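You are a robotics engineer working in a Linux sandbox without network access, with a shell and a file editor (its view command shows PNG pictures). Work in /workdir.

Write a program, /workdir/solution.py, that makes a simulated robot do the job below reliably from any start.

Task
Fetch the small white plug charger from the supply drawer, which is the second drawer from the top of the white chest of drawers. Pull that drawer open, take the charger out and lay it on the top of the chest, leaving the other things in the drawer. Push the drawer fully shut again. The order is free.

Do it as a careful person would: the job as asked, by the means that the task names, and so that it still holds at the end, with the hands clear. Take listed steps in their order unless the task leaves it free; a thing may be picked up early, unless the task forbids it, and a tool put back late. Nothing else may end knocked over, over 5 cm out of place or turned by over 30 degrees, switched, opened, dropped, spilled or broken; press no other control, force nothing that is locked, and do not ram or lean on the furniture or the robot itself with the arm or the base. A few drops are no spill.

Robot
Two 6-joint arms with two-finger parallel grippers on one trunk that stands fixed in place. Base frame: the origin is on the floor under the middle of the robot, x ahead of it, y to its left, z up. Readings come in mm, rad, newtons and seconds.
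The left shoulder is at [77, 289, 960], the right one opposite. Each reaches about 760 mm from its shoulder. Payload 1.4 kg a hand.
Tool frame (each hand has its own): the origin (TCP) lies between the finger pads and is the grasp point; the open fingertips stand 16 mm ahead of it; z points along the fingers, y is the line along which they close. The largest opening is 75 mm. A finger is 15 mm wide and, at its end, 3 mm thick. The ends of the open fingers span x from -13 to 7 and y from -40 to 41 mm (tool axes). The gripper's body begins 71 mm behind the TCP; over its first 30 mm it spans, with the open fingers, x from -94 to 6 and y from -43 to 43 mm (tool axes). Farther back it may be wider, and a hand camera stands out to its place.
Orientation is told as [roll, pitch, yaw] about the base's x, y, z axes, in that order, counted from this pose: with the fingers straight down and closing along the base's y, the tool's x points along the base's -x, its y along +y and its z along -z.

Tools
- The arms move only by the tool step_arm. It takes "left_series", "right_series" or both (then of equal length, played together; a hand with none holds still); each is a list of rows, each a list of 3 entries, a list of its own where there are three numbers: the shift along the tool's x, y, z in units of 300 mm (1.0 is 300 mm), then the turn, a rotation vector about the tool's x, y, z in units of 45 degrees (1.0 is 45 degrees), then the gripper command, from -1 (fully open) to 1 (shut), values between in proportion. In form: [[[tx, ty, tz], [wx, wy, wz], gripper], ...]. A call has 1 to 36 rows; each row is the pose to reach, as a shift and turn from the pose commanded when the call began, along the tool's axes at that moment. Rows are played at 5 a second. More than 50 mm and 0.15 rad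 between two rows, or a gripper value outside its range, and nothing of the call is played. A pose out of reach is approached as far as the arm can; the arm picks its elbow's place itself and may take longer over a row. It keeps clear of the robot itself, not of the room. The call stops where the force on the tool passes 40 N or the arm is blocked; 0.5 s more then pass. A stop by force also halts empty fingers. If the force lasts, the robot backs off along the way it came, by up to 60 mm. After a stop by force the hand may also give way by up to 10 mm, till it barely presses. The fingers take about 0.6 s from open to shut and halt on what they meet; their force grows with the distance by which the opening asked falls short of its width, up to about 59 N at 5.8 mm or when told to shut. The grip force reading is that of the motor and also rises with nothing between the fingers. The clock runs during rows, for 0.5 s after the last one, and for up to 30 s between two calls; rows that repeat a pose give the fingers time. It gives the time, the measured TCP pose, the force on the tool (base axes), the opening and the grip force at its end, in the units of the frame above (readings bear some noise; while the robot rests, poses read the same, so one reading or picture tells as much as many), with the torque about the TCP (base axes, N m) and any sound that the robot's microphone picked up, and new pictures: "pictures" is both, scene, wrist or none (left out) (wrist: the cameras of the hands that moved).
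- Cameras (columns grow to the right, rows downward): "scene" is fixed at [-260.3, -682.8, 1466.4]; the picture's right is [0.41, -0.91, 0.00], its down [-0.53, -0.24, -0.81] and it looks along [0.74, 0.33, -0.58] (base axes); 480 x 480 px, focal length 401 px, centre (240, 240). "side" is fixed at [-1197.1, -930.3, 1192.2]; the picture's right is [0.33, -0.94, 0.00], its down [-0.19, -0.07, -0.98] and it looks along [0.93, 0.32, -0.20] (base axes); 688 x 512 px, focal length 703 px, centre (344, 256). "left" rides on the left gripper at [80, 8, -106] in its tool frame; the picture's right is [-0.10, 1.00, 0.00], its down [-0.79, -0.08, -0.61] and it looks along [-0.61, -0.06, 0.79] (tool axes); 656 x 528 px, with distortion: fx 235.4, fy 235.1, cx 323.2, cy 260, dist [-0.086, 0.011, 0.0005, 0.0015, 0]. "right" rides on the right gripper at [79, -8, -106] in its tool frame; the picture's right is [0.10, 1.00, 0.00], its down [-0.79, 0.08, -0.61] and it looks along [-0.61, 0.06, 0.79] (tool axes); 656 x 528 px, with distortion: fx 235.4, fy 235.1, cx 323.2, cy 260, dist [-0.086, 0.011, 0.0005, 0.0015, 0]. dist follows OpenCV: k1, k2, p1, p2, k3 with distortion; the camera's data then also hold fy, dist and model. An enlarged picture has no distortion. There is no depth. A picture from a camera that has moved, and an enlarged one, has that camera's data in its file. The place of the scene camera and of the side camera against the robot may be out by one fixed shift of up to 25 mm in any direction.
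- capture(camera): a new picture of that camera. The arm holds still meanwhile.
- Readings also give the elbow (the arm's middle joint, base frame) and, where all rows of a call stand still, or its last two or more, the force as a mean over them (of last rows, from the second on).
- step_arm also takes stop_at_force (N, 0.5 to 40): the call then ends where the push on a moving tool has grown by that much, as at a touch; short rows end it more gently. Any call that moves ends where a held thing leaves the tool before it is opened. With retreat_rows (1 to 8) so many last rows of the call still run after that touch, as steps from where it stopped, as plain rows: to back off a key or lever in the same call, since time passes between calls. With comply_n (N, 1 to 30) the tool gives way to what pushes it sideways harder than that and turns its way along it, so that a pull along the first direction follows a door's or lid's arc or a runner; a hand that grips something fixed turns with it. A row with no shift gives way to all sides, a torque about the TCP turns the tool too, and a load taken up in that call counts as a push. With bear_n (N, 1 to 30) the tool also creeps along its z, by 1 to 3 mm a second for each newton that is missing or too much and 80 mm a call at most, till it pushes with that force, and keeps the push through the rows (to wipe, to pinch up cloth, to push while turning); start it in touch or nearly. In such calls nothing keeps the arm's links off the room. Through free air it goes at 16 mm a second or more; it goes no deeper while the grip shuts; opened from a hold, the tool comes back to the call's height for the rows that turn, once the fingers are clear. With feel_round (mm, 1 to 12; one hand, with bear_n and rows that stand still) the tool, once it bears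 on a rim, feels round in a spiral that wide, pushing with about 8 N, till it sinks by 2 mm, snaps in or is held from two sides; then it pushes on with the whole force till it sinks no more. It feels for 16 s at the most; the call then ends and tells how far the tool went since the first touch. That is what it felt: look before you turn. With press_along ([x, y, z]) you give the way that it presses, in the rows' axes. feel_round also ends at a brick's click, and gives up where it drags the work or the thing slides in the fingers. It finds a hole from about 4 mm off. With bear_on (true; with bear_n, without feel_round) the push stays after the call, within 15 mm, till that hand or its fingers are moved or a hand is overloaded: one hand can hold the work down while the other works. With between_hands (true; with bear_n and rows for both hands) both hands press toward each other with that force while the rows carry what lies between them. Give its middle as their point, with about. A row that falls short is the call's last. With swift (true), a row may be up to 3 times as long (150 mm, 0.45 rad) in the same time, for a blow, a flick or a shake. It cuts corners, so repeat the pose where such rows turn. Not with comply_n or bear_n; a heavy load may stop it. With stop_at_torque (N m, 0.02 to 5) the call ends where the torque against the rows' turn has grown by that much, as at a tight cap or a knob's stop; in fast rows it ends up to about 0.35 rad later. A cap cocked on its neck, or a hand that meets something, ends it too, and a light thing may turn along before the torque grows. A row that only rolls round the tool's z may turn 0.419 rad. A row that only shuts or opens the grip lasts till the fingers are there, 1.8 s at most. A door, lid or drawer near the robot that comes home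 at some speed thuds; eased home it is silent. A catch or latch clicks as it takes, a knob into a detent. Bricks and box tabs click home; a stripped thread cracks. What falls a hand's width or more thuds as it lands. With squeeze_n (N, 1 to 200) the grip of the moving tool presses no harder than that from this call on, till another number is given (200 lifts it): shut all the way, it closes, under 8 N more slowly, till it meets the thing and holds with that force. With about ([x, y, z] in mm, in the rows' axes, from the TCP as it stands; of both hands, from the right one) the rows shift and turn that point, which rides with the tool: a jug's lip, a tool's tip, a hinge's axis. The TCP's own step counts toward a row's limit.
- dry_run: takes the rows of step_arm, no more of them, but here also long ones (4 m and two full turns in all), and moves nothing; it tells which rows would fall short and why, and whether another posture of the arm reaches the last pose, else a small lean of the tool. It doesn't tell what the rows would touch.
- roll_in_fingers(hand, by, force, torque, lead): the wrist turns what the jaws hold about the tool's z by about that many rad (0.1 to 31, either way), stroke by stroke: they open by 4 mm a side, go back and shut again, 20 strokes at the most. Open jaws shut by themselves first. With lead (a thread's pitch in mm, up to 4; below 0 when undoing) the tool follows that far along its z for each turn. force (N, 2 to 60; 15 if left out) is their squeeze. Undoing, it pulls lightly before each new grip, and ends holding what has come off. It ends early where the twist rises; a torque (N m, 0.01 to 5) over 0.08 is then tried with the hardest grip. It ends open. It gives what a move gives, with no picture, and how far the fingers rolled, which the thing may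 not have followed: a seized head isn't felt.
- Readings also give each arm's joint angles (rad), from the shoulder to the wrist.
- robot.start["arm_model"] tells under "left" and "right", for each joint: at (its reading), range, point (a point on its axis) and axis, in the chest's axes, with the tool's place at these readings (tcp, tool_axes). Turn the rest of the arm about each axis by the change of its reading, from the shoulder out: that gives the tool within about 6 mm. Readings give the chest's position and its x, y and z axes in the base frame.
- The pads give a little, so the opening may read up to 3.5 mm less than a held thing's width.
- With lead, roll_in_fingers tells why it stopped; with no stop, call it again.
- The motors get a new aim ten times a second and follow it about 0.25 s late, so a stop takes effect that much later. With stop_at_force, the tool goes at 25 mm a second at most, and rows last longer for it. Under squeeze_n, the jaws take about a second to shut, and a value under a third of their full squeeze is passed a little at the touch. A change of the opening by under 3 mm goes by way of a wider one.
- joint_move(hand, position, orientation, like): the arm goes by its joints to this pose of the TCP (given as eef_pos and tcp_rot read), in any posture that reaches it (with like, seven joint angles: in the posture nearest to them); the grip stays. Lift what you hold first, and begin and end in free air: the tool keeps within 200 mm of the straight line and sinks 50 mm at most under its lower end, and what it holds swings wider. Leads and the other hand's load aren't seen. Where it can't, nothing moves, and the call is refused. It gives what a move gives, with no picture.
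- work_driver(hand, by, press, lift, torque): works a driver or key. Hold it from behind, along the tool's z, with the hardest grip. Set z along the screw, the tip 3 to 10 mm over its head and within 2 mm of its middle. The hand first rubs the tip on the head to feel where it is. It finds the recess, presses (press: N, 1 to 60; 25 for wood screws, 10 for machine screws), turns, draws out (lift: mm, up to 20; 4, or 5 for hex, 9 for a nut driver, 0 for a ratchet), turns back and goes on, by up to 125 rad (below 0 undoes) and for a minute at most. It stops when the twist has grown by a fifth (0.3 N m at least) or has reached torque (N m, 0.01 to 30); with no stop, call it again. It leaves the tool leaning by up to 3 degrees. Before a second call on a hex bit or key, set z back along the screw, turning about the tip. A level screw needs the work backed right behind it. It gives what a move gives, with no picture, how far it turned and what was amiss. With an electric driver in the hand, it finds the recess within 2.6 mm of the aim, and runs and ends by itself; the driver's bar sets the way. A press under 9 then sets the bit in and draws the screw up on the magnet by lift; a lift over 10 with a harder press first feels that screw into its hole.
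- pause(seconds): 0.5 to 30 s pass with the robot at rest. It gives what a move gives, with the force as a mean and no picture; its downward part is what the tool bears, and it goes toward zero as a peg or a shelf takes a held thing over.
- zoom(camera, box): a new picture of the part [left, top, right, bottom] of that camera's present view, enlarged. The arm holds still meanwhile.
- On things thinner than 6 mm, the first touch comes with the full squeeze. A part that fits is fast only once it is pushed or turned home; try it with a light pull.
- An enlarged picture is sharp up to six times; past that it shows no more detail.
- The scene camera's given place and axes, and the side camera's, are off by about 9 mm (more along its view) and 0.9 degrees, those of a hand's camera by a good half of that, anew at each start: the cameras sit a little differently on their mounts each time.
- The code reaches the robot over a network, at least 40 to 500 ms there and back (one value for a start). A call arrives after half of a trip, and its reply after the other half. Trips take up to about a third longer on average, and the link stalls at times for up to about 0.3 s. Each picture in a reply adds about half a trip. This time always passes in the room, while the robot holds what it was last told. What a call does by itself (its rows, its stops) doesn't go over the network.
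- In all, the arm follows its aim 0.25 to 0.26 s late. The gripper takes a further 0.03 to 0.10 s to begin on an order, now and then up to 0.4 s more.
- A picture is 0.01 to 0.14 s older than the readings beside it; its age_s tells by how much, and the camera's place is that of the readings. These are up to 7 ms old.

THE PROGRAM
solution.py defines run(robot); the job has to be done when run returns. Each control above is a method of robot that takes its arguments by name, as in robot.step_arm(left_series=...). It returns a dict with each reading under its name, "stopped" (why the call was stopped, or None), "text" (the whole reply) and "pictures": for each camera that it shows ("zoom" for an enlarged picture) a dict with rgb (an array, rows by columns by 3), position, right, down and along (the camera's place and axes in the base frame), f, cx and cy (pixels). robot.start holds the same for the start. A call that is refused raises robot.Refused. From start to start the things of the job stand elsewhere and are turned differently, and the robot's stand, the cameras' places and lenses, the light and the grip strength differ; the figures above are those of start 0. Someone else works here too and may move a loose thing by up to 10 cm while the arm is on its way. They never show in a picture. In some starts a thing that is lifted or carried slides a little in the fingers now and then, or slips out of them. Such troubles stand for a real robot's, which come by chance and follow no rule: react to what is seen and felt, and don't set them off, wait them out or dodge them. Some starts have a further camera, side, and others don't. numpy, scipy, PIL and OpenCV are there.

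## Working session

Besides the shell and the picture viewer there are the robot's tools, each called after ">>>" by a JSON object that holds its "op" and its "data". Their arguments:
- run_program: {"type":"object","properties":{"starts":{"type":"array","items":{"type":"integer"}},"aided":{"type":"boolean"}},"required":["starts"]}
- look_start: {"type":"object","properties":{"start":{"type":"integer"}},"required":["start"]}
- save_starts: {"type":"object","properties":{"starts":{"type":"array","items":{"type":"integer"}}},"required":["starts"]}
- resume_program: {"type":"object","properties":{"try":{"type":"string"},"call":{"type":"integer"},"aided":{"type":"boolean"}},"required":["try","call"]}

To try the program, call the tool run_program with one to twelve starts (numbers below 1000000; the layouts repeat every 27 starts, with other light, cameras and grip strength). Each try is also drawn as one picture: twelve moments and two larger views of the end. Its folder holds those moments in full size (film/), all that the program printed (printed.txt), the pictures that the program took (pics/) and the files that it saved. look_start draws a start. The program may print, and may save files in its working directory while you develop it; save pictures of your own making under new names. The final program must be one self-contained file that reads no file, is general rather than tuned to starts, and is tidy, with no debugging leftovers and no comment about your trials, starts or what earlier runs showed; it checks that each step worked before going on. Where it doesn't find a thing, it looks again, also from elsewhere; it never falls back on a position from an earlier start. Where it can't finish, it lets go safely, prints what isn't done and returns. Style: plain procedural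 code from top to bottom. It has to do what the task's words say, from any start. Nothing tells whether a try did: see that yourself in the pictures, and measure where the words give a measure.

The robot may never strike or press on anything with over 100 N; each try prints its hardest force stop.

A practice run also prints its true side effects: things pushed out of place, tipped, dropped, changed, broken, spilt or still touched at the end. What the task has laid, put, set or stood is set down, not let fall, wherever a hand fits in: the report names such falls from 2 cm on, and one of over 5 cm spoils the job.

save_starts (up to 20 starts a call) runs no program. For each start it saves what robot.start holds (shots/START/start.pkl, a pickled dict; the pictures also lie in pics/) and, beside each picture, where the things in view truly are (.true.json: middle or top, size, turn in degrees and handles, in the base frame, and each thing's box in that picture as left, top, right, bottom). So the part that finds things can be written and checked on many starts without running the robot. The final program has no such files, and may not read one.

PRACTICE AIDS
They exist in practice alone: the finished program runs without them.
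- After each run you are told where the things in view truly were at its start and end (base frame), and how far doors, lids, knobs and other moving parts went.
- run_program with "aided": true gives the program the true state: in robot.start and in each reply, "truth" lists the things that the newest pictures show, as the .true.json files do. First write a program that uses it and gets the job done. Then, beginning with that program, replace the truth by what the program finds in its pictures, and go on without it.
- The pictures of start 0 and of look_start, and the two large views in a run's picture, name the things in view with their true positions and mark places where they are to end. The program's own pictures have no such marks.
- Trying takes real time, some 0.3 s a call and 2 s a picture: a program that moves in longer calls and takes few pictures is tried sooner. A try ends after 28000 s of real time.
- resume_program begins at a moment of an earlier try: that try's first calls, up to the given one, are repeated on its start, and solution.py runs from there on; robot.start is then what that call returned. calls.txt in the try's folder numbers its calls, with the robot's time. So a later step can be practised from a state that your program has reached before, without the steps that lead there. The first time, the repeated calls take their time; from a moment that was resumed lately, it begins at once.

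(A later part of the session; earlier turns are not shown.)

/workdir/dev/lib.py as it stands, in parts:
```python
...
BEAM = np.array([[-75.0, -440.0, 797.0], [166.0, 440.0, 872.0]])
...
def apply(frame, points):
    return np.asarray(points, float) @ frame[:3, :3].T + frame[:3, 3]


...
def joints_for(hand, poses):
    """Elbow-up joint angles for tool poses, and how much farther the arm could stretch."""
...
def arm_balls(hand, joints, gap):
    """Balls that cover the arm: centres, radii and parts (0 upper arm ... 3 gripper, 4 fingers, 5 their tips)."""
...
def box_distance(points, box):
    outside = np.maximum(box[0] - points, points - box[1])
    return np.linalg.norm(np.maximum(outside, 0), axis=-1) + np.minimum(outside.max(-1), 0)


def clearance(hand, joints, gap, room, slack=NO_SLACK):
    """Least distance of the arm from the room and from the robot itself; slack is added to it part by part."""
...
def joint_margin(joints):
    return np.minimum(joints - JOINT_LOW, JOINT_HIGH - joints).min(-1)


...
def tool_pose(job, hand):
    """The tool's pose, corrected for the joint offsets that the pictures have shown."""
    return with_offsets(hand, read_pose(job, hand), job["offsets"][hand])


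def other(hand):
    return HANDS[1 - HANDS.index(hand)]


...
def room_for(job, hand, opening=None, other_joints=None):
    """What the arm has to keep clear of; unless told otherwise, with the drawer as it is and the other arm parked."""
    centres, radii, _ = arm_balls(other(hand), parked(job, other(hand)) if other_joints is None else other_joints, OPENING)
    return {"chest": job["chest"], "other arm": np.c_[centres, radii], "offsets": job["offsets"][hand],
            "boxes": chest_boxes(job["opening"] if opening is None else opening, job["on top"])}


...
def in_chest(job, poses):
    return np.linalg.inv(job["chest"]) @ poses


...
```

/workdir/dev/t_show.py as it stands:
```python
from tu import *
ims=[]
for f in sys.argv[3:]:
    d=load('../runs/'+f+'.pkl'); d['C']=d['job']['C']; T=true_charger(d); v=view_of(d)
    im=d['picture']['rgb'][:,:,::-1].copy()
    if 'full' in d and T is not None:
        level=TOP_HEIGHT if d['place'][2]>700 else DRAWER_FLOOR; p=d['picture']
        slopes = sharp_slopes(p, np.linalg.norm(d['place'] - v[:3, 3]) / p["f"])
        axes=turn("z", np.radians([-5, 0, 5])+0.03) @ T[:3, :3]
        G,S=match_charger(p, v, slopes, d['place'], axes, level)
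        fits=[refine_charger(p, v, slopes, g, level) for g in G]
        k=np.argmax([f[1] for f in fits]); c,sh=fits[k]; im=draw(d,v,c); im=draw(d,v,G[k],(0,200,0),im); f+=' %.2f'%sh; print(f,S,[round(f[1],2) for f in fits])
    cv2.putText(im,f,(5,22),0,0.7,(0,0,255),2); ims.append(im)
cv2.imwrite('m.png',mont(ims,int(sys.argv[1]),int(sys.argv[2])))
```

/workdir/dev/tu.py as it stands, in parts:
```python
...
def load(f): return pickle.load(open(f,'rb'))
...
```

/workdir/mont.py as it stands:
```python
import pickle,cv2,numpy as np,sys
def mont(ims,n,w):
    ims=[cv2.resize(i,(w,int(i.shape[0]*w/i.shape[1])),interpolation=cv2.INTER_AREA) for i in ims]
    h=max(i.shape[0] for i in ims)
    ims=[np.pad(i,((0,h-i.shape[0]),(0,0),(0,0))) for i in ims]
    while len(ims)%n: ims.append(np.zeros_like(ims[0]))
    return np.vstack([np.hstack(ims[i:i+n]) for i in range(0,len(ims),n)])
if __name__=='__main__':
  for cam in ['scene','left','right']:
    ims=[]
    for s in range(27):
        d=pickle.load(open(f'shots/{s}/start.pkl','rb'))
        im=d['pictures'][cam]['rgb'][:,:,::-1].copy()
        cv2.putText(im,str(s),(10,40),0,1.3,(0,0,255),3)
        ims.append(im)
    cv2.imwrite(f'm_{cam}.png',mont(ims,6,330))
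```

```bash
cd /workdir/dev; for s in 14 16; do echo == $s; grep -B7 -A6 -m1 -i 'passed\|40 N\|blocked\|backed' ../runs/016_start$s/log.txt | cut -c1-260| sed "s/[()']//g"; done; ls ../runs/016_start14/*.pkl | head -16 | xargs -n1 basename | tr '\n' ' ';  ls ../runs/016_start16/*.pkl | tail -22 | xargs -n1 basename | tr '\n' ' '
```

```text
== 14
  l t179.2 n7 [310.8 397.8 598.5] err [-4.4 -1.5 -1.5] 0.6 F [0.2, 1.7, -0.8] gap 0.0  
  l t180.6 n4 [312.9 382.2 600.2] err [-2.5 -0.4  0.2] 0.4 F [-1.1, 1.3, -2.7] gap 0.0  
  l t184.5 n16 [314.5 219.1 594. ] err [-10.5  10.9  -6.1] 3.1 F [-4.0, 2.6, 2.4] gap 0.0  
  l t188.1 n15 [315.2  48.6 593.5] err [-7.7  7.7 -6.5] 2.6 F [-8.8, 5.8, 3.5] gap 0.0  
  l t189.7 n5 [315.3  39.7 593.7] err [0.1 0.2 0.2] 0.7 F [-11.7, 7.4, 6.0] gap 0.0  
  l t191.4 n5 [316.   28.9 596.9] err [ 1.8 -0.8  3.2] 0.6 F [-7.3, 4.3, 2.3] gap 0.0  
  l t193.0 n5 [317.1  17.6 605.9] err [ 2.4 -0.8  9. ] 0.7 F [-12.7, 8.6, 8.6] gap 0.0  [heard: click]
  l t194.5 n5 [313.   22.3 598.3] err [-12.7   6.6  -7.6] 3.2 F [-3.6, 1.4, -0.1] gap 0.0 row 5 left hand: the force on the tool passed its limit at 43 N the readings are from after the stop; the commanded pose is now the measured one [stops so far: 1, th
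slide felt 4.62 1 1
  l t195.9 n4 [313.4  37.1 594.6] err [ 1.8 -1.3 -3.7] 1.2 F [5.8, -3.0, -5.4] gap 0.0  [stops so far: 1, the hardest at 43 N]
  l t197.4 n4 [312.7  59.  596.4] err [-1.4  1.  -1.9] 0.7 F [4.9, -1.8, -4.0] gap 0.0  [stops so far: 1, the hardest at 43 N]
  l t203.5 n24 [ 353.7  576.9 1023.3] err [ 0.9  4.4 -2.1] 1.8 F [-0.3, -2.8, -4.4] gap 0.0  [stops so far: 1, the hardest at 43 N]
== 16
plan {merit: 27.13960183660255, hand: right, away: [ 0, 35,  0], to: 0.0, room: 34.63972634884488} [-15.   17.5 555. ]
  l t197.3 n25 [ 289.3  632.9 1026. ] err [0.4 1.2 0.5] 0.3 F [3.2, -1.8, -2.3] gap 0.0  
  r t203.6 n18 [ 108.5  221.4 1036. ] err [-1.9  0.3  3.6] 0.9 F [1.8, 1.4, 3.2] gap 0.1  
  r t207.6 n17 [-15.4 113.  553.2] err [-2.2  1.5 -1.8] 1.1 F [-0.1, -2.3, 4.6] gap 0.1  
  r t209.0 n4 [-15.5  98.2 551.4] err [-2.3  1.6 -3.6] 0.3 F [-1.7, 1.2, 0.1] gap 0.1  
  r t209.9 n1 [-20.9  95.  551.1] err [-3.8 -4.5 -3.9] 0.7 F [-0.2, 1.2, -2.1] gap 0.1  
  r t210.8 n1 [-16.   95.3 554.5] err [-0.6 -0.8 -0.5] 0.5 F [0.8, 0.0, -5.2] gap 0.1  
  r t212.4 n7 [-13.   71.3 557.5] err [-22.7  25.1   2.5] 0.7 F [-0.7, 1.6, 0.2] gap 5.4 row 5 right hand: the force on the tool passed its limit at 40 N the readings are from after the stop; the commanded pose is now the measured one [stops so far: 1, th
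  r t214.2 n6 [-12.8  69.  557.6] err [-4.7  4.9  0. ] 2.0 F [-4.0, 3.5, 3.0] gap 0.0  [stops so far: 1, the hardest at 40 N]
  r t216.0 n6 [-12.8  59.9 557.1] err [ 0.1 -0.1 -0.4] 0.5 F [-3.7, 2.8, 3.6] gap 0.0  [stops so far: 1, the hardest at 40 N]
  r t217.8 n6 [-13.   50.6 557. ] err [ 0.1 -0.3 -0.1] 0.2 F [-2.9, 3.1, 2.3] gap 0.0  [stops so far: 1, the hardest at 40 N]
  r t219.7 n6 [-13.2  42.2 556.6] err [-0.5  0.3 -0.5] 0.1 F [-4.4, 3.6, 3.7] gap 0.0  [stops so far: 1, the hardest at 40 N]
  r t221.6 n6 [-13.   31.4 556.7] err [ 1.4 -1.1  0.1] 0.7 F [-2.2, 1.7, 1.6] gap 0.0  [stops so far: 1, the hardest at 40 N]
  r t223.4 n6 [-10.8  18.2 560.4] err [ 4.6 -1.4  3.7] 1.1 F [-2.3, 2.0, 3.4] gap 0.0  [heard: click, stops so far: 1, the hardest at 40 N]
01_front.pkl 02_front.pkl 03_front.pkl 04_front.pkl 05_front.pkl 06_front.pkl 07_look.pkl 08_front.pkl 09_knob.pkl 10_atknob.pkl 11_pulled.pkl 12_nopath.pkl 13_look.pkl 14_zoom.pkl 15_nopath.pkl 16_look.pkl 17_look.pkl 18_zoom.pkl 19_look.pkl 20_zoom.pkl 21_gripped.pkl 22_down.pkl 23_look.pkl 24_zoom.pkl 25_zoom.pkl 26_zoom.pkl 27_zoom.pkl 28_zoom.pkl 29_zoom.pkl 30_look.pkl 31_zoom.pkl 32_zoom.pkl 33_zoom.pkl 34_zoom.pkl 35_zoom.pkl 36_zoom.pkl 37_look.pkl 38_zoom.pkl 
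```

```bash
cd /workdir/dev; grep -B7 -m1 'NO PATH' ../runs/016_start14/log.txt | cut -c1-200; cat > t_np.py <<'E'
from tu import *
np.set_printoptions(precision=2)
d=load(sys.argv[1]); job=d['job']; h=d['hand']
room=room_for(job,h,other_joints=joints_for(other(h),tool_pose(job,other(h)))[0])
s,g=joints_for(h,np.array([tool_pose(job,h),d['target']]))[0]; print(s,g,joint_margin(s-room['offsets']),clearance(h,np.array([s,g]),job['gap'][h],room))
print('tool',in_chest(job,tool_pose(job,h))[:3,3],tool_pose(job,h)[:3,3],'open',job['opening'])
for u in np.linspace(0,1,11):
    q=s+u*(g-s); c,r,p=arm_balls(h,q,job['gap'][h]); ic=apply(np.linalg.inv(job['chest']),c)
    B=np.array([box_distance(ic,b)-r for b in room['boxes']]); i,j=np.unravel_index(B.argmin(),B.shape)
    print(round(u,1),'all %.0f'%clearance(h,q,job['gap'][h],room),'beam %.0f part %d'%((box_distance(c,BEAM)-r).min(),p[(box_distance(c,BEAM)-r).argmin()]),'box %d %.0f part %d'%(i,B.min(),p[j]))
E
python t_np.py ../runs/016_start14/12_nopath.pkl; python t_show.py 4 440 016_start16/{23_look,30_look,37_look} 016_start16/07_look
```

```text
  l t57.6 n8 [222.1  29.8 537.1] err [-8.8  7.9 -3.5] 0.5 F [1.4, -1.1, -2.3] gap 74.9 row 8 (left hand): force 
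  l t60.5 n4 [221.2  30.  537.4] err [-0.8 -0.5  0.2] 0.3 F [4.3, -2.7, -0.5] gap 34.1  
  l t66.1 n25 [219.5 342.3 540.6] err [ 5.1 -7.2  3.2] 0.8 F [1.8, -5.9, 0.9] gap 33.7  
  l t69.8 n14 [218.2 380.8 541.2] err [ 3.5 -5.3  0.7] 0.9 F [1.9, 1.3, -0.6] gap 33.9 row 14 (left hand): force 
  l t71.7 n4 [220.6 381.1 540.1] err [ 1.4  1.9 -1.2] 1.0 F [0.4, -0.8, -0.6] gap 74.4  
  l t73.5 n6 [221.3 442.1 538.8] err [-0.2  1.2 -1.2] 1.0 F [0.8, -2.0, -3.6] gap 74.4  
opening 343.0 343.0
NO PATH left
[ 0.28  1.66  2.36 -1.05  0.96  0.71] [ 0.6  -0.4   1.95  1.3  -0.   -0.  ] 0.403611823340011 [28.23 42.21]
tool [221.29 442.09 538.84] [220.4  221.54 538.84] open 343.0
0.0 all 28 beam 30 part 1 box 8 28 part 1
0.1 all 14 beam 45 part 2 box 8 14 part 1
0.2 all 8 beam 78 part 2 box 8 8 part 2
0.3 all -33 beam 98 part 0 box 8 -33 part 2
0.4 all -64 beam 76 part 3 box 8 -64 part 2
0.5 all -83 beam 63 part 3 box 8 -83 part 2
0.6 all -88 beam 58 part 3 box 8 -88 part 2
0.7 all -77 beam 76 part 3 box 8 -77 part 2
0.8 all -50 beam 124 part 3 box 8 -50 part 2
0.9 all -7 beam 126 part 5 box 8 -7 part 2
1.0 all 42 beam 135 part 0 box 8 49 part 2
```

View /workdir/dev/m.png

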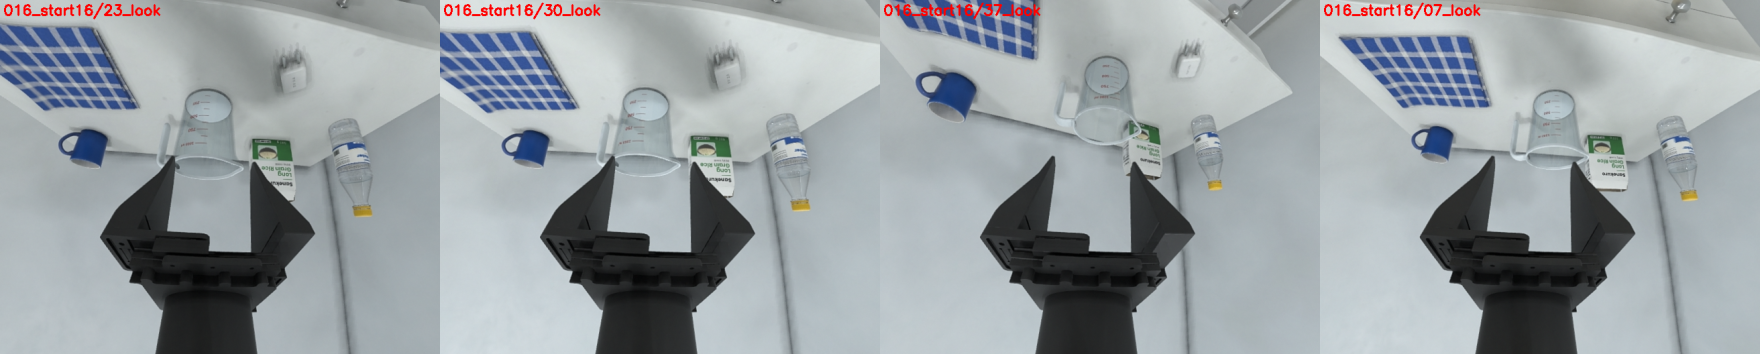

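```bash
cd /workdir/dev; wc -l head.py p_*.py dbg.py; cat mk.sh lg.sh; cat head.py p_kin.py p_chest.py
```

```text
    5 head.py
   28 p_chest.py
  282 p_find.py
  174 p_kin.py
   66 p_look.py
   52 p_main.py
  129 p_move.py
  262 p_pick.py
  167 p_see.py
  159 p_see_old.py
  167 p_see_v2.py
  235 p_vis.py
   37 dbg.py
 1763 total
#!/bin/bash
cd /workdir/dev
cat head.py p_kin.py p_chest.py p_vis.py p_move.py p_find.py p_look.py p_see.py p_pick.py dbg.py > lib.py
cat lib.py "$@" > ../solution.py
#!/bin/bash
# lg.sh run-folders: decisions only
for s in "$@"; do echo "== $s"; cat $s/printed.txt; grep -v '^  ' $s/log.txt | sed -E "s/'merit': [^,]*, //; s/'//g; s/[()]//g; s/([0-9]\.[0-9]{2})[0-9]+/\1/g; s/ +/ /g; s/\[ /[/g; s/hand: //; s/\.0([], }])/\1/g; s/,//g; s/away: [^]]*\] //" | grep -v "${X:-^zzz}" | cut -c1-${W:-150}; done
import numpy as np, cv2
from scipy import ndimage as ndi
from scipy.optimize import least_squares
from scipy.spatial.distance import cdist
from scipy.spatial.transform import Rotation as Rot
# ---------------------------------------------------------------- the robot (mm, rad)

HANDS = ("left", "right")
ARM_BASE = {"left": np.array([60.0, 300.0, 960.0]), "right": np.array([60.0, -300.0, 960.0])}
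SHOULDER_OUT, UPPER_ARM, FOREARM, FOREARM_BEND, WRIST_LINK = 20.0, 264.0, 252.2, 0.2402, 74.0
WRIST_TO_TCP = np.array([44.0, 0.0, 166.3])
JOINT_LOW = np.array([-2.3, -1.536, 0.30, -1.536, -1.536, -2.059])
JOINT_HIGH = np.array([2.3, 2.059, 3.054, 1.536, 1.536, 2.059])
FINGERS_DOWN = np.diag([-1.0, 1.0, -1.0])
OPENING = 75.0
BEAM = np.array([[-75.0, -440.0, 797.0], [166.0, 440.0, 872.0]])
COLUMN_RADIUS, MAST_RADIUS = 88.0, 32.0
UP = np.array([0.0, 0.0, 1.0])
NO_SLACK = (0, 0, 0, 0, 0, 0)
OFFSET_SPREAD = np.radians([0.7, 0.8, 1.3, 3.0, 2.5, 3.0])


def unit(v):
    return v / np.maximum(np.linalg.norm(v, axis=-1, keepdims=True), 1e-12)


def grid_of(*axes):
    """All combinations of the values on the axes, one to a row."""
    return np.stack(np.meshgrid(*axes, indexing="ij"), -1).reshape(-1, len(axes)).astype(float)


def turn(axis, angle):
    """Rotation matrices about the x, y or z axis."""
    angle = np.asarray(angle, float)
    vectors = angle.reshape(-1, 1) * np.eye(3)["xyz".index(axis)]
    return Rot.from_rotvec(vectors).as_matrix().reshape(angle.shape + (3, 3))


def pose(position, axes):
    """4 x 4 poses from positions and axes, broadcast against each other."""
    position, axes = np.asarray(position, float), np.asarray(axes, float)
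    result = np.zeros(np.broadcast_shapes(position.shape[:-1], axes.shape[:-2]) + (4, 4))
    result[..., :3, :3], result[..., :3, 3], result[..., 3, 3] = axes, position, 1.0
    return result


def shifted(poses, shift):
    return pose(poses[..., :3, 3] + shift, poses[..., :3, :3])


def apply(frame, points):
    return np.asarray(points, float) @ frame[:3, :3].T + frame[:3, 3]


def between(a, b, shares):
    """Poses on the straight way from a to b."""
    shares = np.asarray(shares, float)[:, None]
    spin = Rot.from_matrix(a[:3, :3].T @ b[:3, :3]).as_rotvec()
    return pose(a[:3, 3] + shares * (b[:3, 3] - a[:3, 3]), a[:3, :3] @ Rot.from_rotvec(shares * spin).as_matrix())


def apart(a, b):
    """Distance and angle between two poses."""
    return np.linalg.norm(a[:3, 3] - b[:3, 3]), Rot.from_matrix(a[:3, :3].T @ b[:3, :3]).magnitude()


def joints_for(hand, poses):
    """Elbow-up joint angles for tool poses, and how much farther the arm could stretch."""
    axes = poses[..., :3, :3]
    wrist = poses[..., :3, 3] - axes @ WRIST_TO_TCP - ARM_BASE[hand]
    heading = np.arctan2(wrist[..., 1], wrist[..., 0])
    local = turn("z", -heading) @ axes
    pitch = np.arctan2(local[..., 0, 2], local[..., 2, 2]) % (2 * np.pi)
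    out = np.hypot(wrist[..., 0], wrist[..., 1]) - SHOULDER_OUT - WRIST_LINK * np.sin(pitch)
    up = wrist[..., 2] - WRIST_LINK * np.cos(pitch)
    span = np.hypot(out, up)
    bend = np.arccos(np.clip((span ** 2 - UPPER_ARM ** 2 - FOREARM ** 2) / (2 * UPPER_ARM * FOREARM), -1, 1))
    shoulder = np.arctan2(out, up) - np.arctan2(FOREARM * np.sin(bend), UPPER_ARM + FOREARM * np.cos(bend))
    elbow = bend + FOREARM_BEND
    joints = np.stack([heading, shoulder, elbow, pitch - shoulder - elbow,
                       -np.arcsin(np.clip(local[..., 1, 2], -1, 1)),
                       np.arctan2(local[..., 1, 0], local[..., 1, 1])], -1)
    return joints, UPPER_ARM + FOREARM - span


def arm_frames(hand, joints):
    """Poses of the upper arm, the forearm, the wrist link and the tool."""
    q = np.moveaxis(np.asarray(joints, float), -1, 0)
    heading = turn("z", q[0])
    upper = pose(ARM_BASE[hand] + heading[..., 0] * SHOULDER_OUT, heading @ turn("y", q[1]))
    fore = upper @ pose([0, 0, UPPER_ARM], turn("y", q[2]))
    wrist = fore @ pose(FOREARM * np.array([-np.sin(FOREARM_BEND), 0, np.cos(FOREARM_BEND)]), turn("y", q[3]))
    tool = wrist @ pose([0, 0, WRIST_LINK], turn("x", q[4]) @ turn("z", q[5])) @ pose(WRIST_TO_TCP, np.eye(3))
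    return upper, fore, wrist, tool


def arm_balls(hand, joints, gap):
    """Balls that cover the arm: centres, radii and parts (0 upper arm ... 3 gripper, 4 fingers, 5 their tips)."""
    g = gap / 2
    parts = [[(0, 0, z, 36) for z in (90, 135, 180, 225)] + [(0, 0, 264, 44)],
             [(-45, 0, 25, 36)] + [(-60, 0, z, 32) for z in (65, 105, 145, 185, 215)],
             [(0, 0, 0, 36), (0, 0, 35, 36), (-40, 0, 70, 37), (-62, 0, 72, 33)],
             [(-44, 0, z, 30) for z in (-110, -135, -160, -185)] + [(93, 0, -124, 23), (55, 0, -130, 8), (20, 0, -130, 8)]
             + [(x, y, -84, 13) for x in (-5, -44, -83) for y in (-31, 0, 31)] + [(-82, 0, -110, 15)],
             [(x, s * (g + y), z, r) for s in (-1, 1) for x, y, z, r in
              ((-3, 14, -64, 11), (-44, 14, -62, 11), (-85, 14, -64, 10), (0, 8, -38, 7), (-50, 7, -38, 7))],
             [(x, s * (g + y), z, r) for s in (-1, 1) for x, y, z, r in
              ((3, 4, -14, 4), (-32, 4, -14, 4), (4, 2, 13, 3), (-9, 2, 13, 3))]]
    frames = arm_frames(hand, joints)
    centres = []
    for index, balls in enumerate(parts):
        frame = frames[min(index, 3)]
        centres.append(np.array(balls, float)[:, :3] @ np.swapaxes(frame[..., :3, :3], -1, -2) + frame[..., None, :3, 3])
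    radii = np.array([ball[3] for balls in parts for ball in balls], float)
    return np.concatenate(centres, -2), radii, np.repeat(np.arange(len(parts)), [len(balls) for balls in parts])


def box_distance(points, box):
    outside = np.maximum(box[0] - points, points - box[1])
    return np.linalg.norm(np.maximum(outside, 0), axis=-1) + np.minimum(outside.max(-1), 0)


def clearance(hand, joints, gap, room, slack=NO_SLACK):
    """Least distance of the arm from the room and from the robot itself; slack is added to it part by part."""
    centres, radii, part = arm_balls(hand, joints, gap)
    free = box_distance(centres, BEAM)
    post = np.where(centres[..., 2] < BEAM[0, 2], COLUMN_RADIUS, MAST_RADIUS)
    free = np.minimum(free, np.hypot(centres[..., 0], centres[..., 1]) - post)
    in_chest = apply(np.linalg.inv(room["chest"]), centres)
    for box in room["boxes"]:
        free = np.minimum(free, box_distance(in_chest, box) + np.array(slack)[part])
    if len(room["other arm"]):
        others = room["other arm"]
        squares = (centres ** 2).sum(-1)[..., None] - 2 * centres @ others[:, :3].T + (others[:, :3] ** 2).sum(-1)
        free = np.minimum(free, (np.sqrt(np.maximum(squares, 0)) - others[:, 3]).min(-1) - 15)
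    own = [(centres[..., i:i + 1, :], radii[i]) for i in np.flatnonzero(part == 0)[:3]]
    for centre, radius in own + [(ARM_BASE[hand] - [0, 0, z], 45) for z in (0, 55)]:
        free = np.where(part >= 3, np.minimum(free, np.linalg.norm(centres - centre, axis=-1) - radius), free)
    return (free - radii).min(-1)


def joint_margin(joints):
    return np.minimum(joints - JOINT_LOW, JOINT_HIGH - joints).min(-1)


def ease(hand, poses, gap, room, slack=NO_SLACK):
    """How much room tool poses leave, in mm: the least of clearance, spare reach and spare joint travel."""
    joints, spare = joints_for(hand, poses.reshape(-1, 4, 4))
    result = np.minimum(spare, joint_margin(joints - room["offsets"]) * 160)
    possible = np.flatnonzero(result > 0)
    for chunk in np.array_split(possible, len(possible) // 2000 + 1) if len(possible) else []:
        result[chunk] = np.minimum(result[chunk], clearance(hand, joints[chunk], gap, room, slack))
    return result.reshape(poses.shape[:-2])


def find_path(hand, start, goal, gap, room):
    """Joint angles along a short clear way from start to goal, with a detour if need be; None if there is none."""
    shares = np.linspace(0, 1, 15)[:, None]
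    random = np.random.default_rng(1)
    spread = random.uniform(0.05, 0.7, (1500, 1)) * [0.7, 1, 1, 1, 0.6, 0.6]
    vias = (start + goal) / 2 + np.vstack([np.zeros(6), random.normal(size=(1500, 6)) * spread])
    vias = vias[(joint_margin(vias - room["offsets"]) > 0.08) | (np.arange(len(vias)) == 0)]
    vias = vias[clearance(hand, vias, gap, room) > 5]
    paths = np.concatenate([start + shares * (vias[:, None] - start),
                            vias[:, None] + shares[1:] * (goal - vias[:, None])], 1)
    steps = np.linalg.norm(np.diff(arm_frames(hand, paths)[3][..., :3, 3], axis=1), axis=-1)
    order = np.argsort(steps.sum(1) + 100 * np.abs(np.diff(paths, axis=1)).max(-1).sum(1))
    at_start, at_goal = clearance(hand, np.array([start, goal]), gap, room)
    best, best_lack = None, -20.0
    for chunk in np.array_split(order, len(order) // 40 + 1) if len(order) else []:
        gone = np.c_[np.zeros(len(chunk)), steps[chunk].cumsum(1)]
        wanted = np.minimum(35, np.minimum(at_start + 0.25 * gone, at_goal + 0.25 * (gone[:, -1:] - gone)) - 1)
        free = clearance(hand, paths[chunk], gap, room)
        lack = np.where(free < np.minimum(wanted, 8), -99, free - wanted).min(1)
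        if lack.max() >= 0:
            return paths[chunk[np.argmax(lack >= 0)]]
        if lack.max() > best_lack + 2:
            best, best_lack = paths[chunk[lack.argmax()]], lack.max()
    return best
# ---------------------------------------------------------------- the furniture (mm)
# Chest frame: origin on the floor under the middle of the drawer fronts,
# x along the fronts, y out of them, z up.

HALF_WIDTH, CHEST_DEPTH, TOP_HEIGHT, TOP_UNDERSIDE, TOP_OVERHANG = 436.0, 432.0, 820.0, 795.0, 8.0
SEAM_HEIGHTS = (634.0, 458.0, 268.0)
KNOB_HEIGHTS, KNOB_OFFSET, KNOB_OUT, KNOB_RADIUS = (715.0, 547.0, 366.0, 172.0), 227.0, 24.0, 16.0
DRAWER_TRAVEL, DRAWER_FLOOR, FRONT_THICKNESS, DRAWER_HALF_WIDTH, DRAWER_DEPTH = 343.0, 493.0, 35.0, 390.0, 378.0
CHARGER, CHARGER_ROUNDING, PRONG_LENGTH, PRONG_OFFSET = np.array([43.0, 36.0, 24.0]), 5.5, 19.0, 9.5
UNSEEN_TOP = [[(-HALF_WIDTH, -CHEST_DEPTH, TOP_HEIGHT), (HALF_WIDTH, -60, TOP_HEIGHT + 230)]]


def chest_boxes(opening, things):
    """Boxes that the arms keep out of, with the supply drawer out by the given distance."""
    w, far, front = HALF_WIDTH + 8, 2000.0, opening - FRONT_THICKNESS
    low, high = SEAM_HEIGHTS[1], SEAM_HEIGHTS[0]
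    boxes = [[(-w, -CHEST_DEPTH, high), (w, 0, TOP_HEIGHT)], [(-w, -CHEST_DEPTH, 0), (w, 0, low)],
             [(-w, -CHEST_DEPTH, TOP_UNDERSIDE), (w, TOP_OVERHANG, TOP_HEIGHT)],
             [(-w, front, low), (w, opening, high)], [(-w, -CHEST_DEPTH, low), (w, front, DRAWER_FLOOR)],
             [(-w, -CHEST_DEPTH, low), (-DRAWER_HALF_WIDTH, front, high)],
             [(DRAWER_HALF_WIDTH, -CHEST_DEPTH, low), (w, front, high)],
             [(-w, -CHEST_DEPTH, low), (w, opening - DRAWER_DEPTH, high)],
             [(w + 40, -far, 0), (far, far, far)], [(-far, -far, 0), (far, -CHEST_DEPTH, far)]]
    for x in (-KNOB_OFFSET, KNOB_OFFSET):
        for row, z in enumerate(KNOB_HEIGHTS[:3]):
            y = opening if row == 1 else 0.0
            boxes.append([(x - 15, y, z - 15), (x + 15, y + KNOB_OUT + 7, z + 15)])
    return np.array(boxes + list(things), float)
```

```bash
cd /workdir/dev; cat p_move.py dbg.py
```

```text
# ---------------------------------------------------------------- moving


def read_pose(job, hand):
    """The tool's pose as the motors tell it."""
    reading = job["reading"]
    return pose(reading[hand + "_eef_pos"], Rot.from_euler("xyz", reading[hand + "_tcp_rot"]).as_matrix() @ FINGERS_DOWN)


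def with_offsets(hand, poses, offsets):
    return arm_frames(hand, joints_for(hand, poses)[0] + offsets)[3]


def tool_pose(job, hand):
    """The tool's pose, corrected for the joint offsets that the pictures have shown."""
    return with_offsets(hand, read_pose(job, hand), job["offsets"][hand])


def other(hand):
    return HANDS[1 - HANDS.index(hand)]


def parked(job, hand):
    """Joint angles that fold the arm up over its base, turned outward as far as there is room."""
    outward = 1 if hand == "left" else -1
    joints = np.array([[outward * heading, -0.4, 1.95, 1.3, 0, 0] for heading in np.arange(0.6, -0.9, -0.15)])
    room = {"chest": job["chest"], "other arm": [], "boxes": chest_boxes(job["opening"], UNSEEN_TOP)}
    return joints[np.minimum(clearance(hand, joints, OPENING, room), 45).argmax()]


def room_for(job, hand, opening=None, other_joints=None):
    """What the arm has to keep clear of; unless told otherwise, with the drawer as it is and the other arm parked."""
    centres, radii, _ = arm_balls(other(hand), parked(job, other(hand)) if other_joints is None else other_joints, OPENING)
    return {"chest": job["chest"], "other arm": np.c_[centres, radii], "offsets": job["offsets"][hand],
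            "boxes": chest_boxes(job["opening"] if opening is None else opening, job["on top"])}


def play(job, hand, poses, **options):
    """One call of step_arm through the given poses, with the opening that is set for the hand."""
    steps = np.linalg.inv(read_pose(job, hand)) @ with_offsets(hand, np.asarray(poses), -job["offsets"][hand])
    turns = Rot.from_matrix(steps[:, :3, :3]).as_rotvec() / (np.pi / 4)
    grip = 1 - 2 * job["gap"][hand] / OPENING
    rows = [[list(map(float, shift / 300)), list(map(float, spin)), grip] for shift, spin in zip(steps[:, :3, 3], turns)]
    job["reading"] = job["robot"].step_arm(**{hand + "_series": rows}, **options)
    job["clicks"] += "click" in job["reading"]["text"]
    LOG(job,hand,poses)
    return job["reading"]["stopped"]


def follow(job, hand, waypoints, step=35.0, **options):
    """Move through the waypoints, starting and ending gently. Returns why it was stopped, if it was."""
    waypoints = [tool_pose(job, hand)] + list(waypoints)
    legs = [apart(a, b) for a, b in zip(waypoints, waypoints[1:])]
    marks = np.r_[0, np.cumsum([max(length / step, angle / 0.11, 1e-6) for length, angle in legs])]
    count = int(np.ceil(marks[-1])) + (2 if marks[-1] > 1 else 0)
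    pace = np.minimum(np.minimum(np.arange(1, count + 1), np.arange(count, 0, -1)) / 3, 1)
    places = np.interp(pace.cumsum() / pace.sum() * marks[-1], marks, np.arange(len(marks)))
    index = np.minimum(places.astype(int), len(legs) - 1)
    poses = np.array([between(waypoints[i], waypoints[i + 1], [place - i])[0] for i, place in zip(index, places)])
    for part in np.array_split(poses, (len(poses) - 1) // 26 + 1):
        distance, angle = apart(tool_pose(job, hand), part[0])
        if distance > 42 or angle > 0.13:
            part = np.concatenate([between(tool_pose(job, hand), part[0], [0.34, 0.67]), part])
        stopped = play(job, hand, part, **options)
        if stopped or "out of reach" in job["reading"]["text"]:
            return stopped or "out of reach"
    return None


def move_clear(job, hand, target):
    """Bring the tool to the target along a clear way. True if it got there."""
    room = room_for(job, hand, other_joints=joints_for(other(hand), tool_pose(job, other(hand)))[0])
    for _ in range(3):
        start, goal = joints_for(hand, np.array([tool_pose(job, hand), target]))[0]
        path = find_path(hand, start, goal, job["gap"][hand], room)
        if path is None:
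            NOTE('NO PATH',hand); SAVE(job,hand,None,'nopath',target=target)
            return False
        if "held thing" in (follow(job, hand, arm_frames(hand, path[1:])[3]) or ""):
            return False
        distance, angle = apart(tool_pose(job, hand), target)
        if distance < 20 and angle < 0.07:
            return True
    NOTE('NOT THERE',hand)
    return False


def park(job, hand):
    target = arm_frames(hand, parked(job, hand))[3]
    return apart(tool_pose(job, hand), target)[0] < 40 or move_clear(job, hand, target)


def travel(job, hand, target):
    """Park the other arm, and bring this one's tool to the target. True if it got there."""
    park(job, other(hand))
    return move_clear(job, hand, target)


def settle(job, hand, target, step=15.0):
    """Work against the joints' friction until the tool is at a nearby target or is held up. Returns how far off it is."""
    before = np.inf
    for _ in range(4):
        distance, angle = apart(tool_pose(job, hand), target)
        if distance < 3 and angle < 0.03 or distance > max(0.8 * before, 9) or follow(job, hand, [target], step=step):
            break
        before = distance
    return apart(tool_pose(job, hand), target)[0]


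def set_fingers(job, hand, gap, **options):
    job["gap"][hand] = gap
    play(job, hand, [tool_pose(job, hand)] * 4, **options)
    return job["reading"][hand + "_finger_gap"]


def lower_to_touch(job, hand, expected):
    """Lower the tool in short steps until it stalls near the pose where a touch is expected."""
    settle(job, hand, shifted(expected, 16 * UP))
    for _ in range(7):
        above = tool_pose(job, hand)[2, 3] - expected[2, 3]
        follow(job, hand, [shifted(expected, (above - 7) * UP)], step=3.5)
        if above < 14 and tool_pose(job, hand)[2, 3] - expected[2, 3] > above - 3:
            break


def take_picture(job, hand):
    reply = job["robot"].capture(camera=hand)
    job['reading']['truth']=reply.get('truth',[])
    return reply["pictures"][hand]
import pickle
np.set_printoptions(precision=1,suppress=True,linewidth=190)
def NOTE(*a):
    a=[round(float(x),2) if isinstance(x,(float,np.floating)) else x for x in a]
    with open('log.txt','a') as f: print(' '.join(map(str,a)).replace('np.float64','').replace('array',''),file=f)
def LOG(job,hand,poses):
    r=job['reading']; d=np.linalg.inv(poses[-1])@tool_pose(job,hand)
    extra=[l for l in r['text'].split('\n') if not l.startswith(('left','right','chest','time_s'))]
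    P=tool_pose(job,hand) if job['chest'] is None else np.linalg.inv(job['chest'])@tool_pose(job,hand)
    NOTE(f"  {hand[0]} t{r['time_s']} n{len(poses)}",P[:3,3],'err',tool_pose(job,hand)[:3,3]-poses[-1][:3,3],round(np.degrees(apart(d,np.eye(4))[1]),1),'F',r[hand+'_wrist_force'],'gap',r[hand+'_finger_gap'],(r['stopped'] or '').replace('the force on the tool changed by as much as was asked','force').replace('; the commanded pose now lies on the row\'s line, as far along as the tool got','').replace('stopped in ',''),[e[:90] for e in extra if not e.startswith('stopped')] or '')
def keep(name,r): pickle.dump(r,open(name+'.pkl','wb'))
def TRUTH(job,name,key=None):
    for t in job['reading'].get('truth',[]):
        if t['name'].startswith(name): return t[key] if key else t
COUNT=[0]
def SAVE(job,hand,picture,tag,**more):
    import copy
    COUNT[0]+=1
    j={k:v for k,v in job.items() if k not in('robot','reading')}; j['reading']={k:v for k,v in job['reading'].items() if k!='pictures'}
    keep(f'{COUNT[0]:02d}_{tag}',dict(job=j,hand=hand,picture=picture,**more))
def true_chest(r):
    for t in r.get('truth',[]):
        if t['name'].startswith('second white'):
            R=turn('z',np.pi/4); m=np.mean(t['handles'],0); m[2]=0
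            return pose(m-R@[0,KNOB_OUT+t['now'],0],R)
def new_job(robot):
    job={'robot':robot,'reading':robot.start,'gap':{h:75. for h in HANDS},'opening':0.,'chest':None,'views':[],'clicks':0,'on top':UNSEEN_TOP,
         'offsets':{h:np.zeros(6) for h in HANDS},'mount shifts':{h:[] for h in HANDS}}
    job['mount']={h:np.linalg.inv(read_pose(job,h))@camera_pose(robot.start['pictures'][h]) for h in HANDS}
    job['lens']={h:{k:v for k,v in robot.start['pictures'][h].items() if k!='rgb'} for h in HANDS}
    return job
def TRUE_CHARGER(job):
    t=TRUTH(job,'plug')
    if t and job.get('C') is not None:
        a=np.radians(t['yaw']-45); return apply(np.linalg.inv(job['C']),t['centre'])-9.5*np.array([np.cos(a),np.sin(a),0]),(t['yaw']-45+180)%360-180,t['tilt']
def resume(robot):
    job=pickle.loads(zlib.decompress(base64.b64decode(STATE))); job['robot']=robot; job['reading']=robot.start; return job
```

```bash
cd /workdir/dev; cat p_main.py
```

```text
# ---------------------------------------------------------------- the job


def fetch_charger(job):
    """Take the charger from the open drawer to the top, anew if it moves or slips. True once it is seen lying there."""
    levels, near, rakes, laid = [DRAWER_FLOOR], None, 0, False
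    for _ in range(14):
        found = search(job, levels[0], near) or (search(job, levels[1]) if levels[1:] else None)
        if found is None:
            return False
        on_top = found["level"] == TOP_HEIGHT
        if on_top and laid:
            return True
        found["confirmed"] = near is not None and np.linalg.norm(found["pose"][:3, 3] - near) < 10
        levels.sort(key=lambda level: level != found["level"])
        near, laid, plan = found["pose"][:3, 3], False, choose_grip(job, found)
        NOTE('pick plan',plan and {k:np.round(np.array(v,float),2).tolist() if k!='hand' else v for k,v in plan.items()},found['confirmed'])
        if not on_top and rakes < 5 and (plan is None or not plan["easy"]):
            raking = choose_rake(job, found)
            NOTE('rake',raking and {k:np.round(np.array(v,float),2).tolist() if k!='hand' else v for k,v in raking.items() if k!='touch'})
            if raking:
                rake(job, found, raking)
                rakes += 1
                continue
        if plan is None:
            return on_top
        held = pick(job, found, plan)
        if held:
            laid = lay_down(job, held)
            near = in_chest(job, tool_pose(job, held["hand"]))[:3, 3]
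            levels = [TOP_HEIGHT, DRAWER_FLOOR] if near[1] < 0 and near[2] > TOP_HEIGHT else [DRAWER_FLOOR, TOP_HEIGHT]
    return False


def run(robot):
    job = new_job(robot)
    job['C']=true_chest(robot.start)
    if not find_chest(job):
        print("Not done: the chest of drawers was not found.")
        return
    for hand in ("right", "left"):
        survey(job, hand)
    if not survey_top(job):
        print("Not done: the chest's top could not be looked over, so the charger was not fetched.")
    elif not open_drawer(job):
        print("Not done: the drawer could not be opened.")
    elif not fetch_charger(job):
        print("Not done: the charger is not on the top.")
    if job["opening"] > 0 and not shut_drawer(job):
        print("Not done: the drawer is not shut.")
    for hand in HANDS:
        park(job, hand)
```

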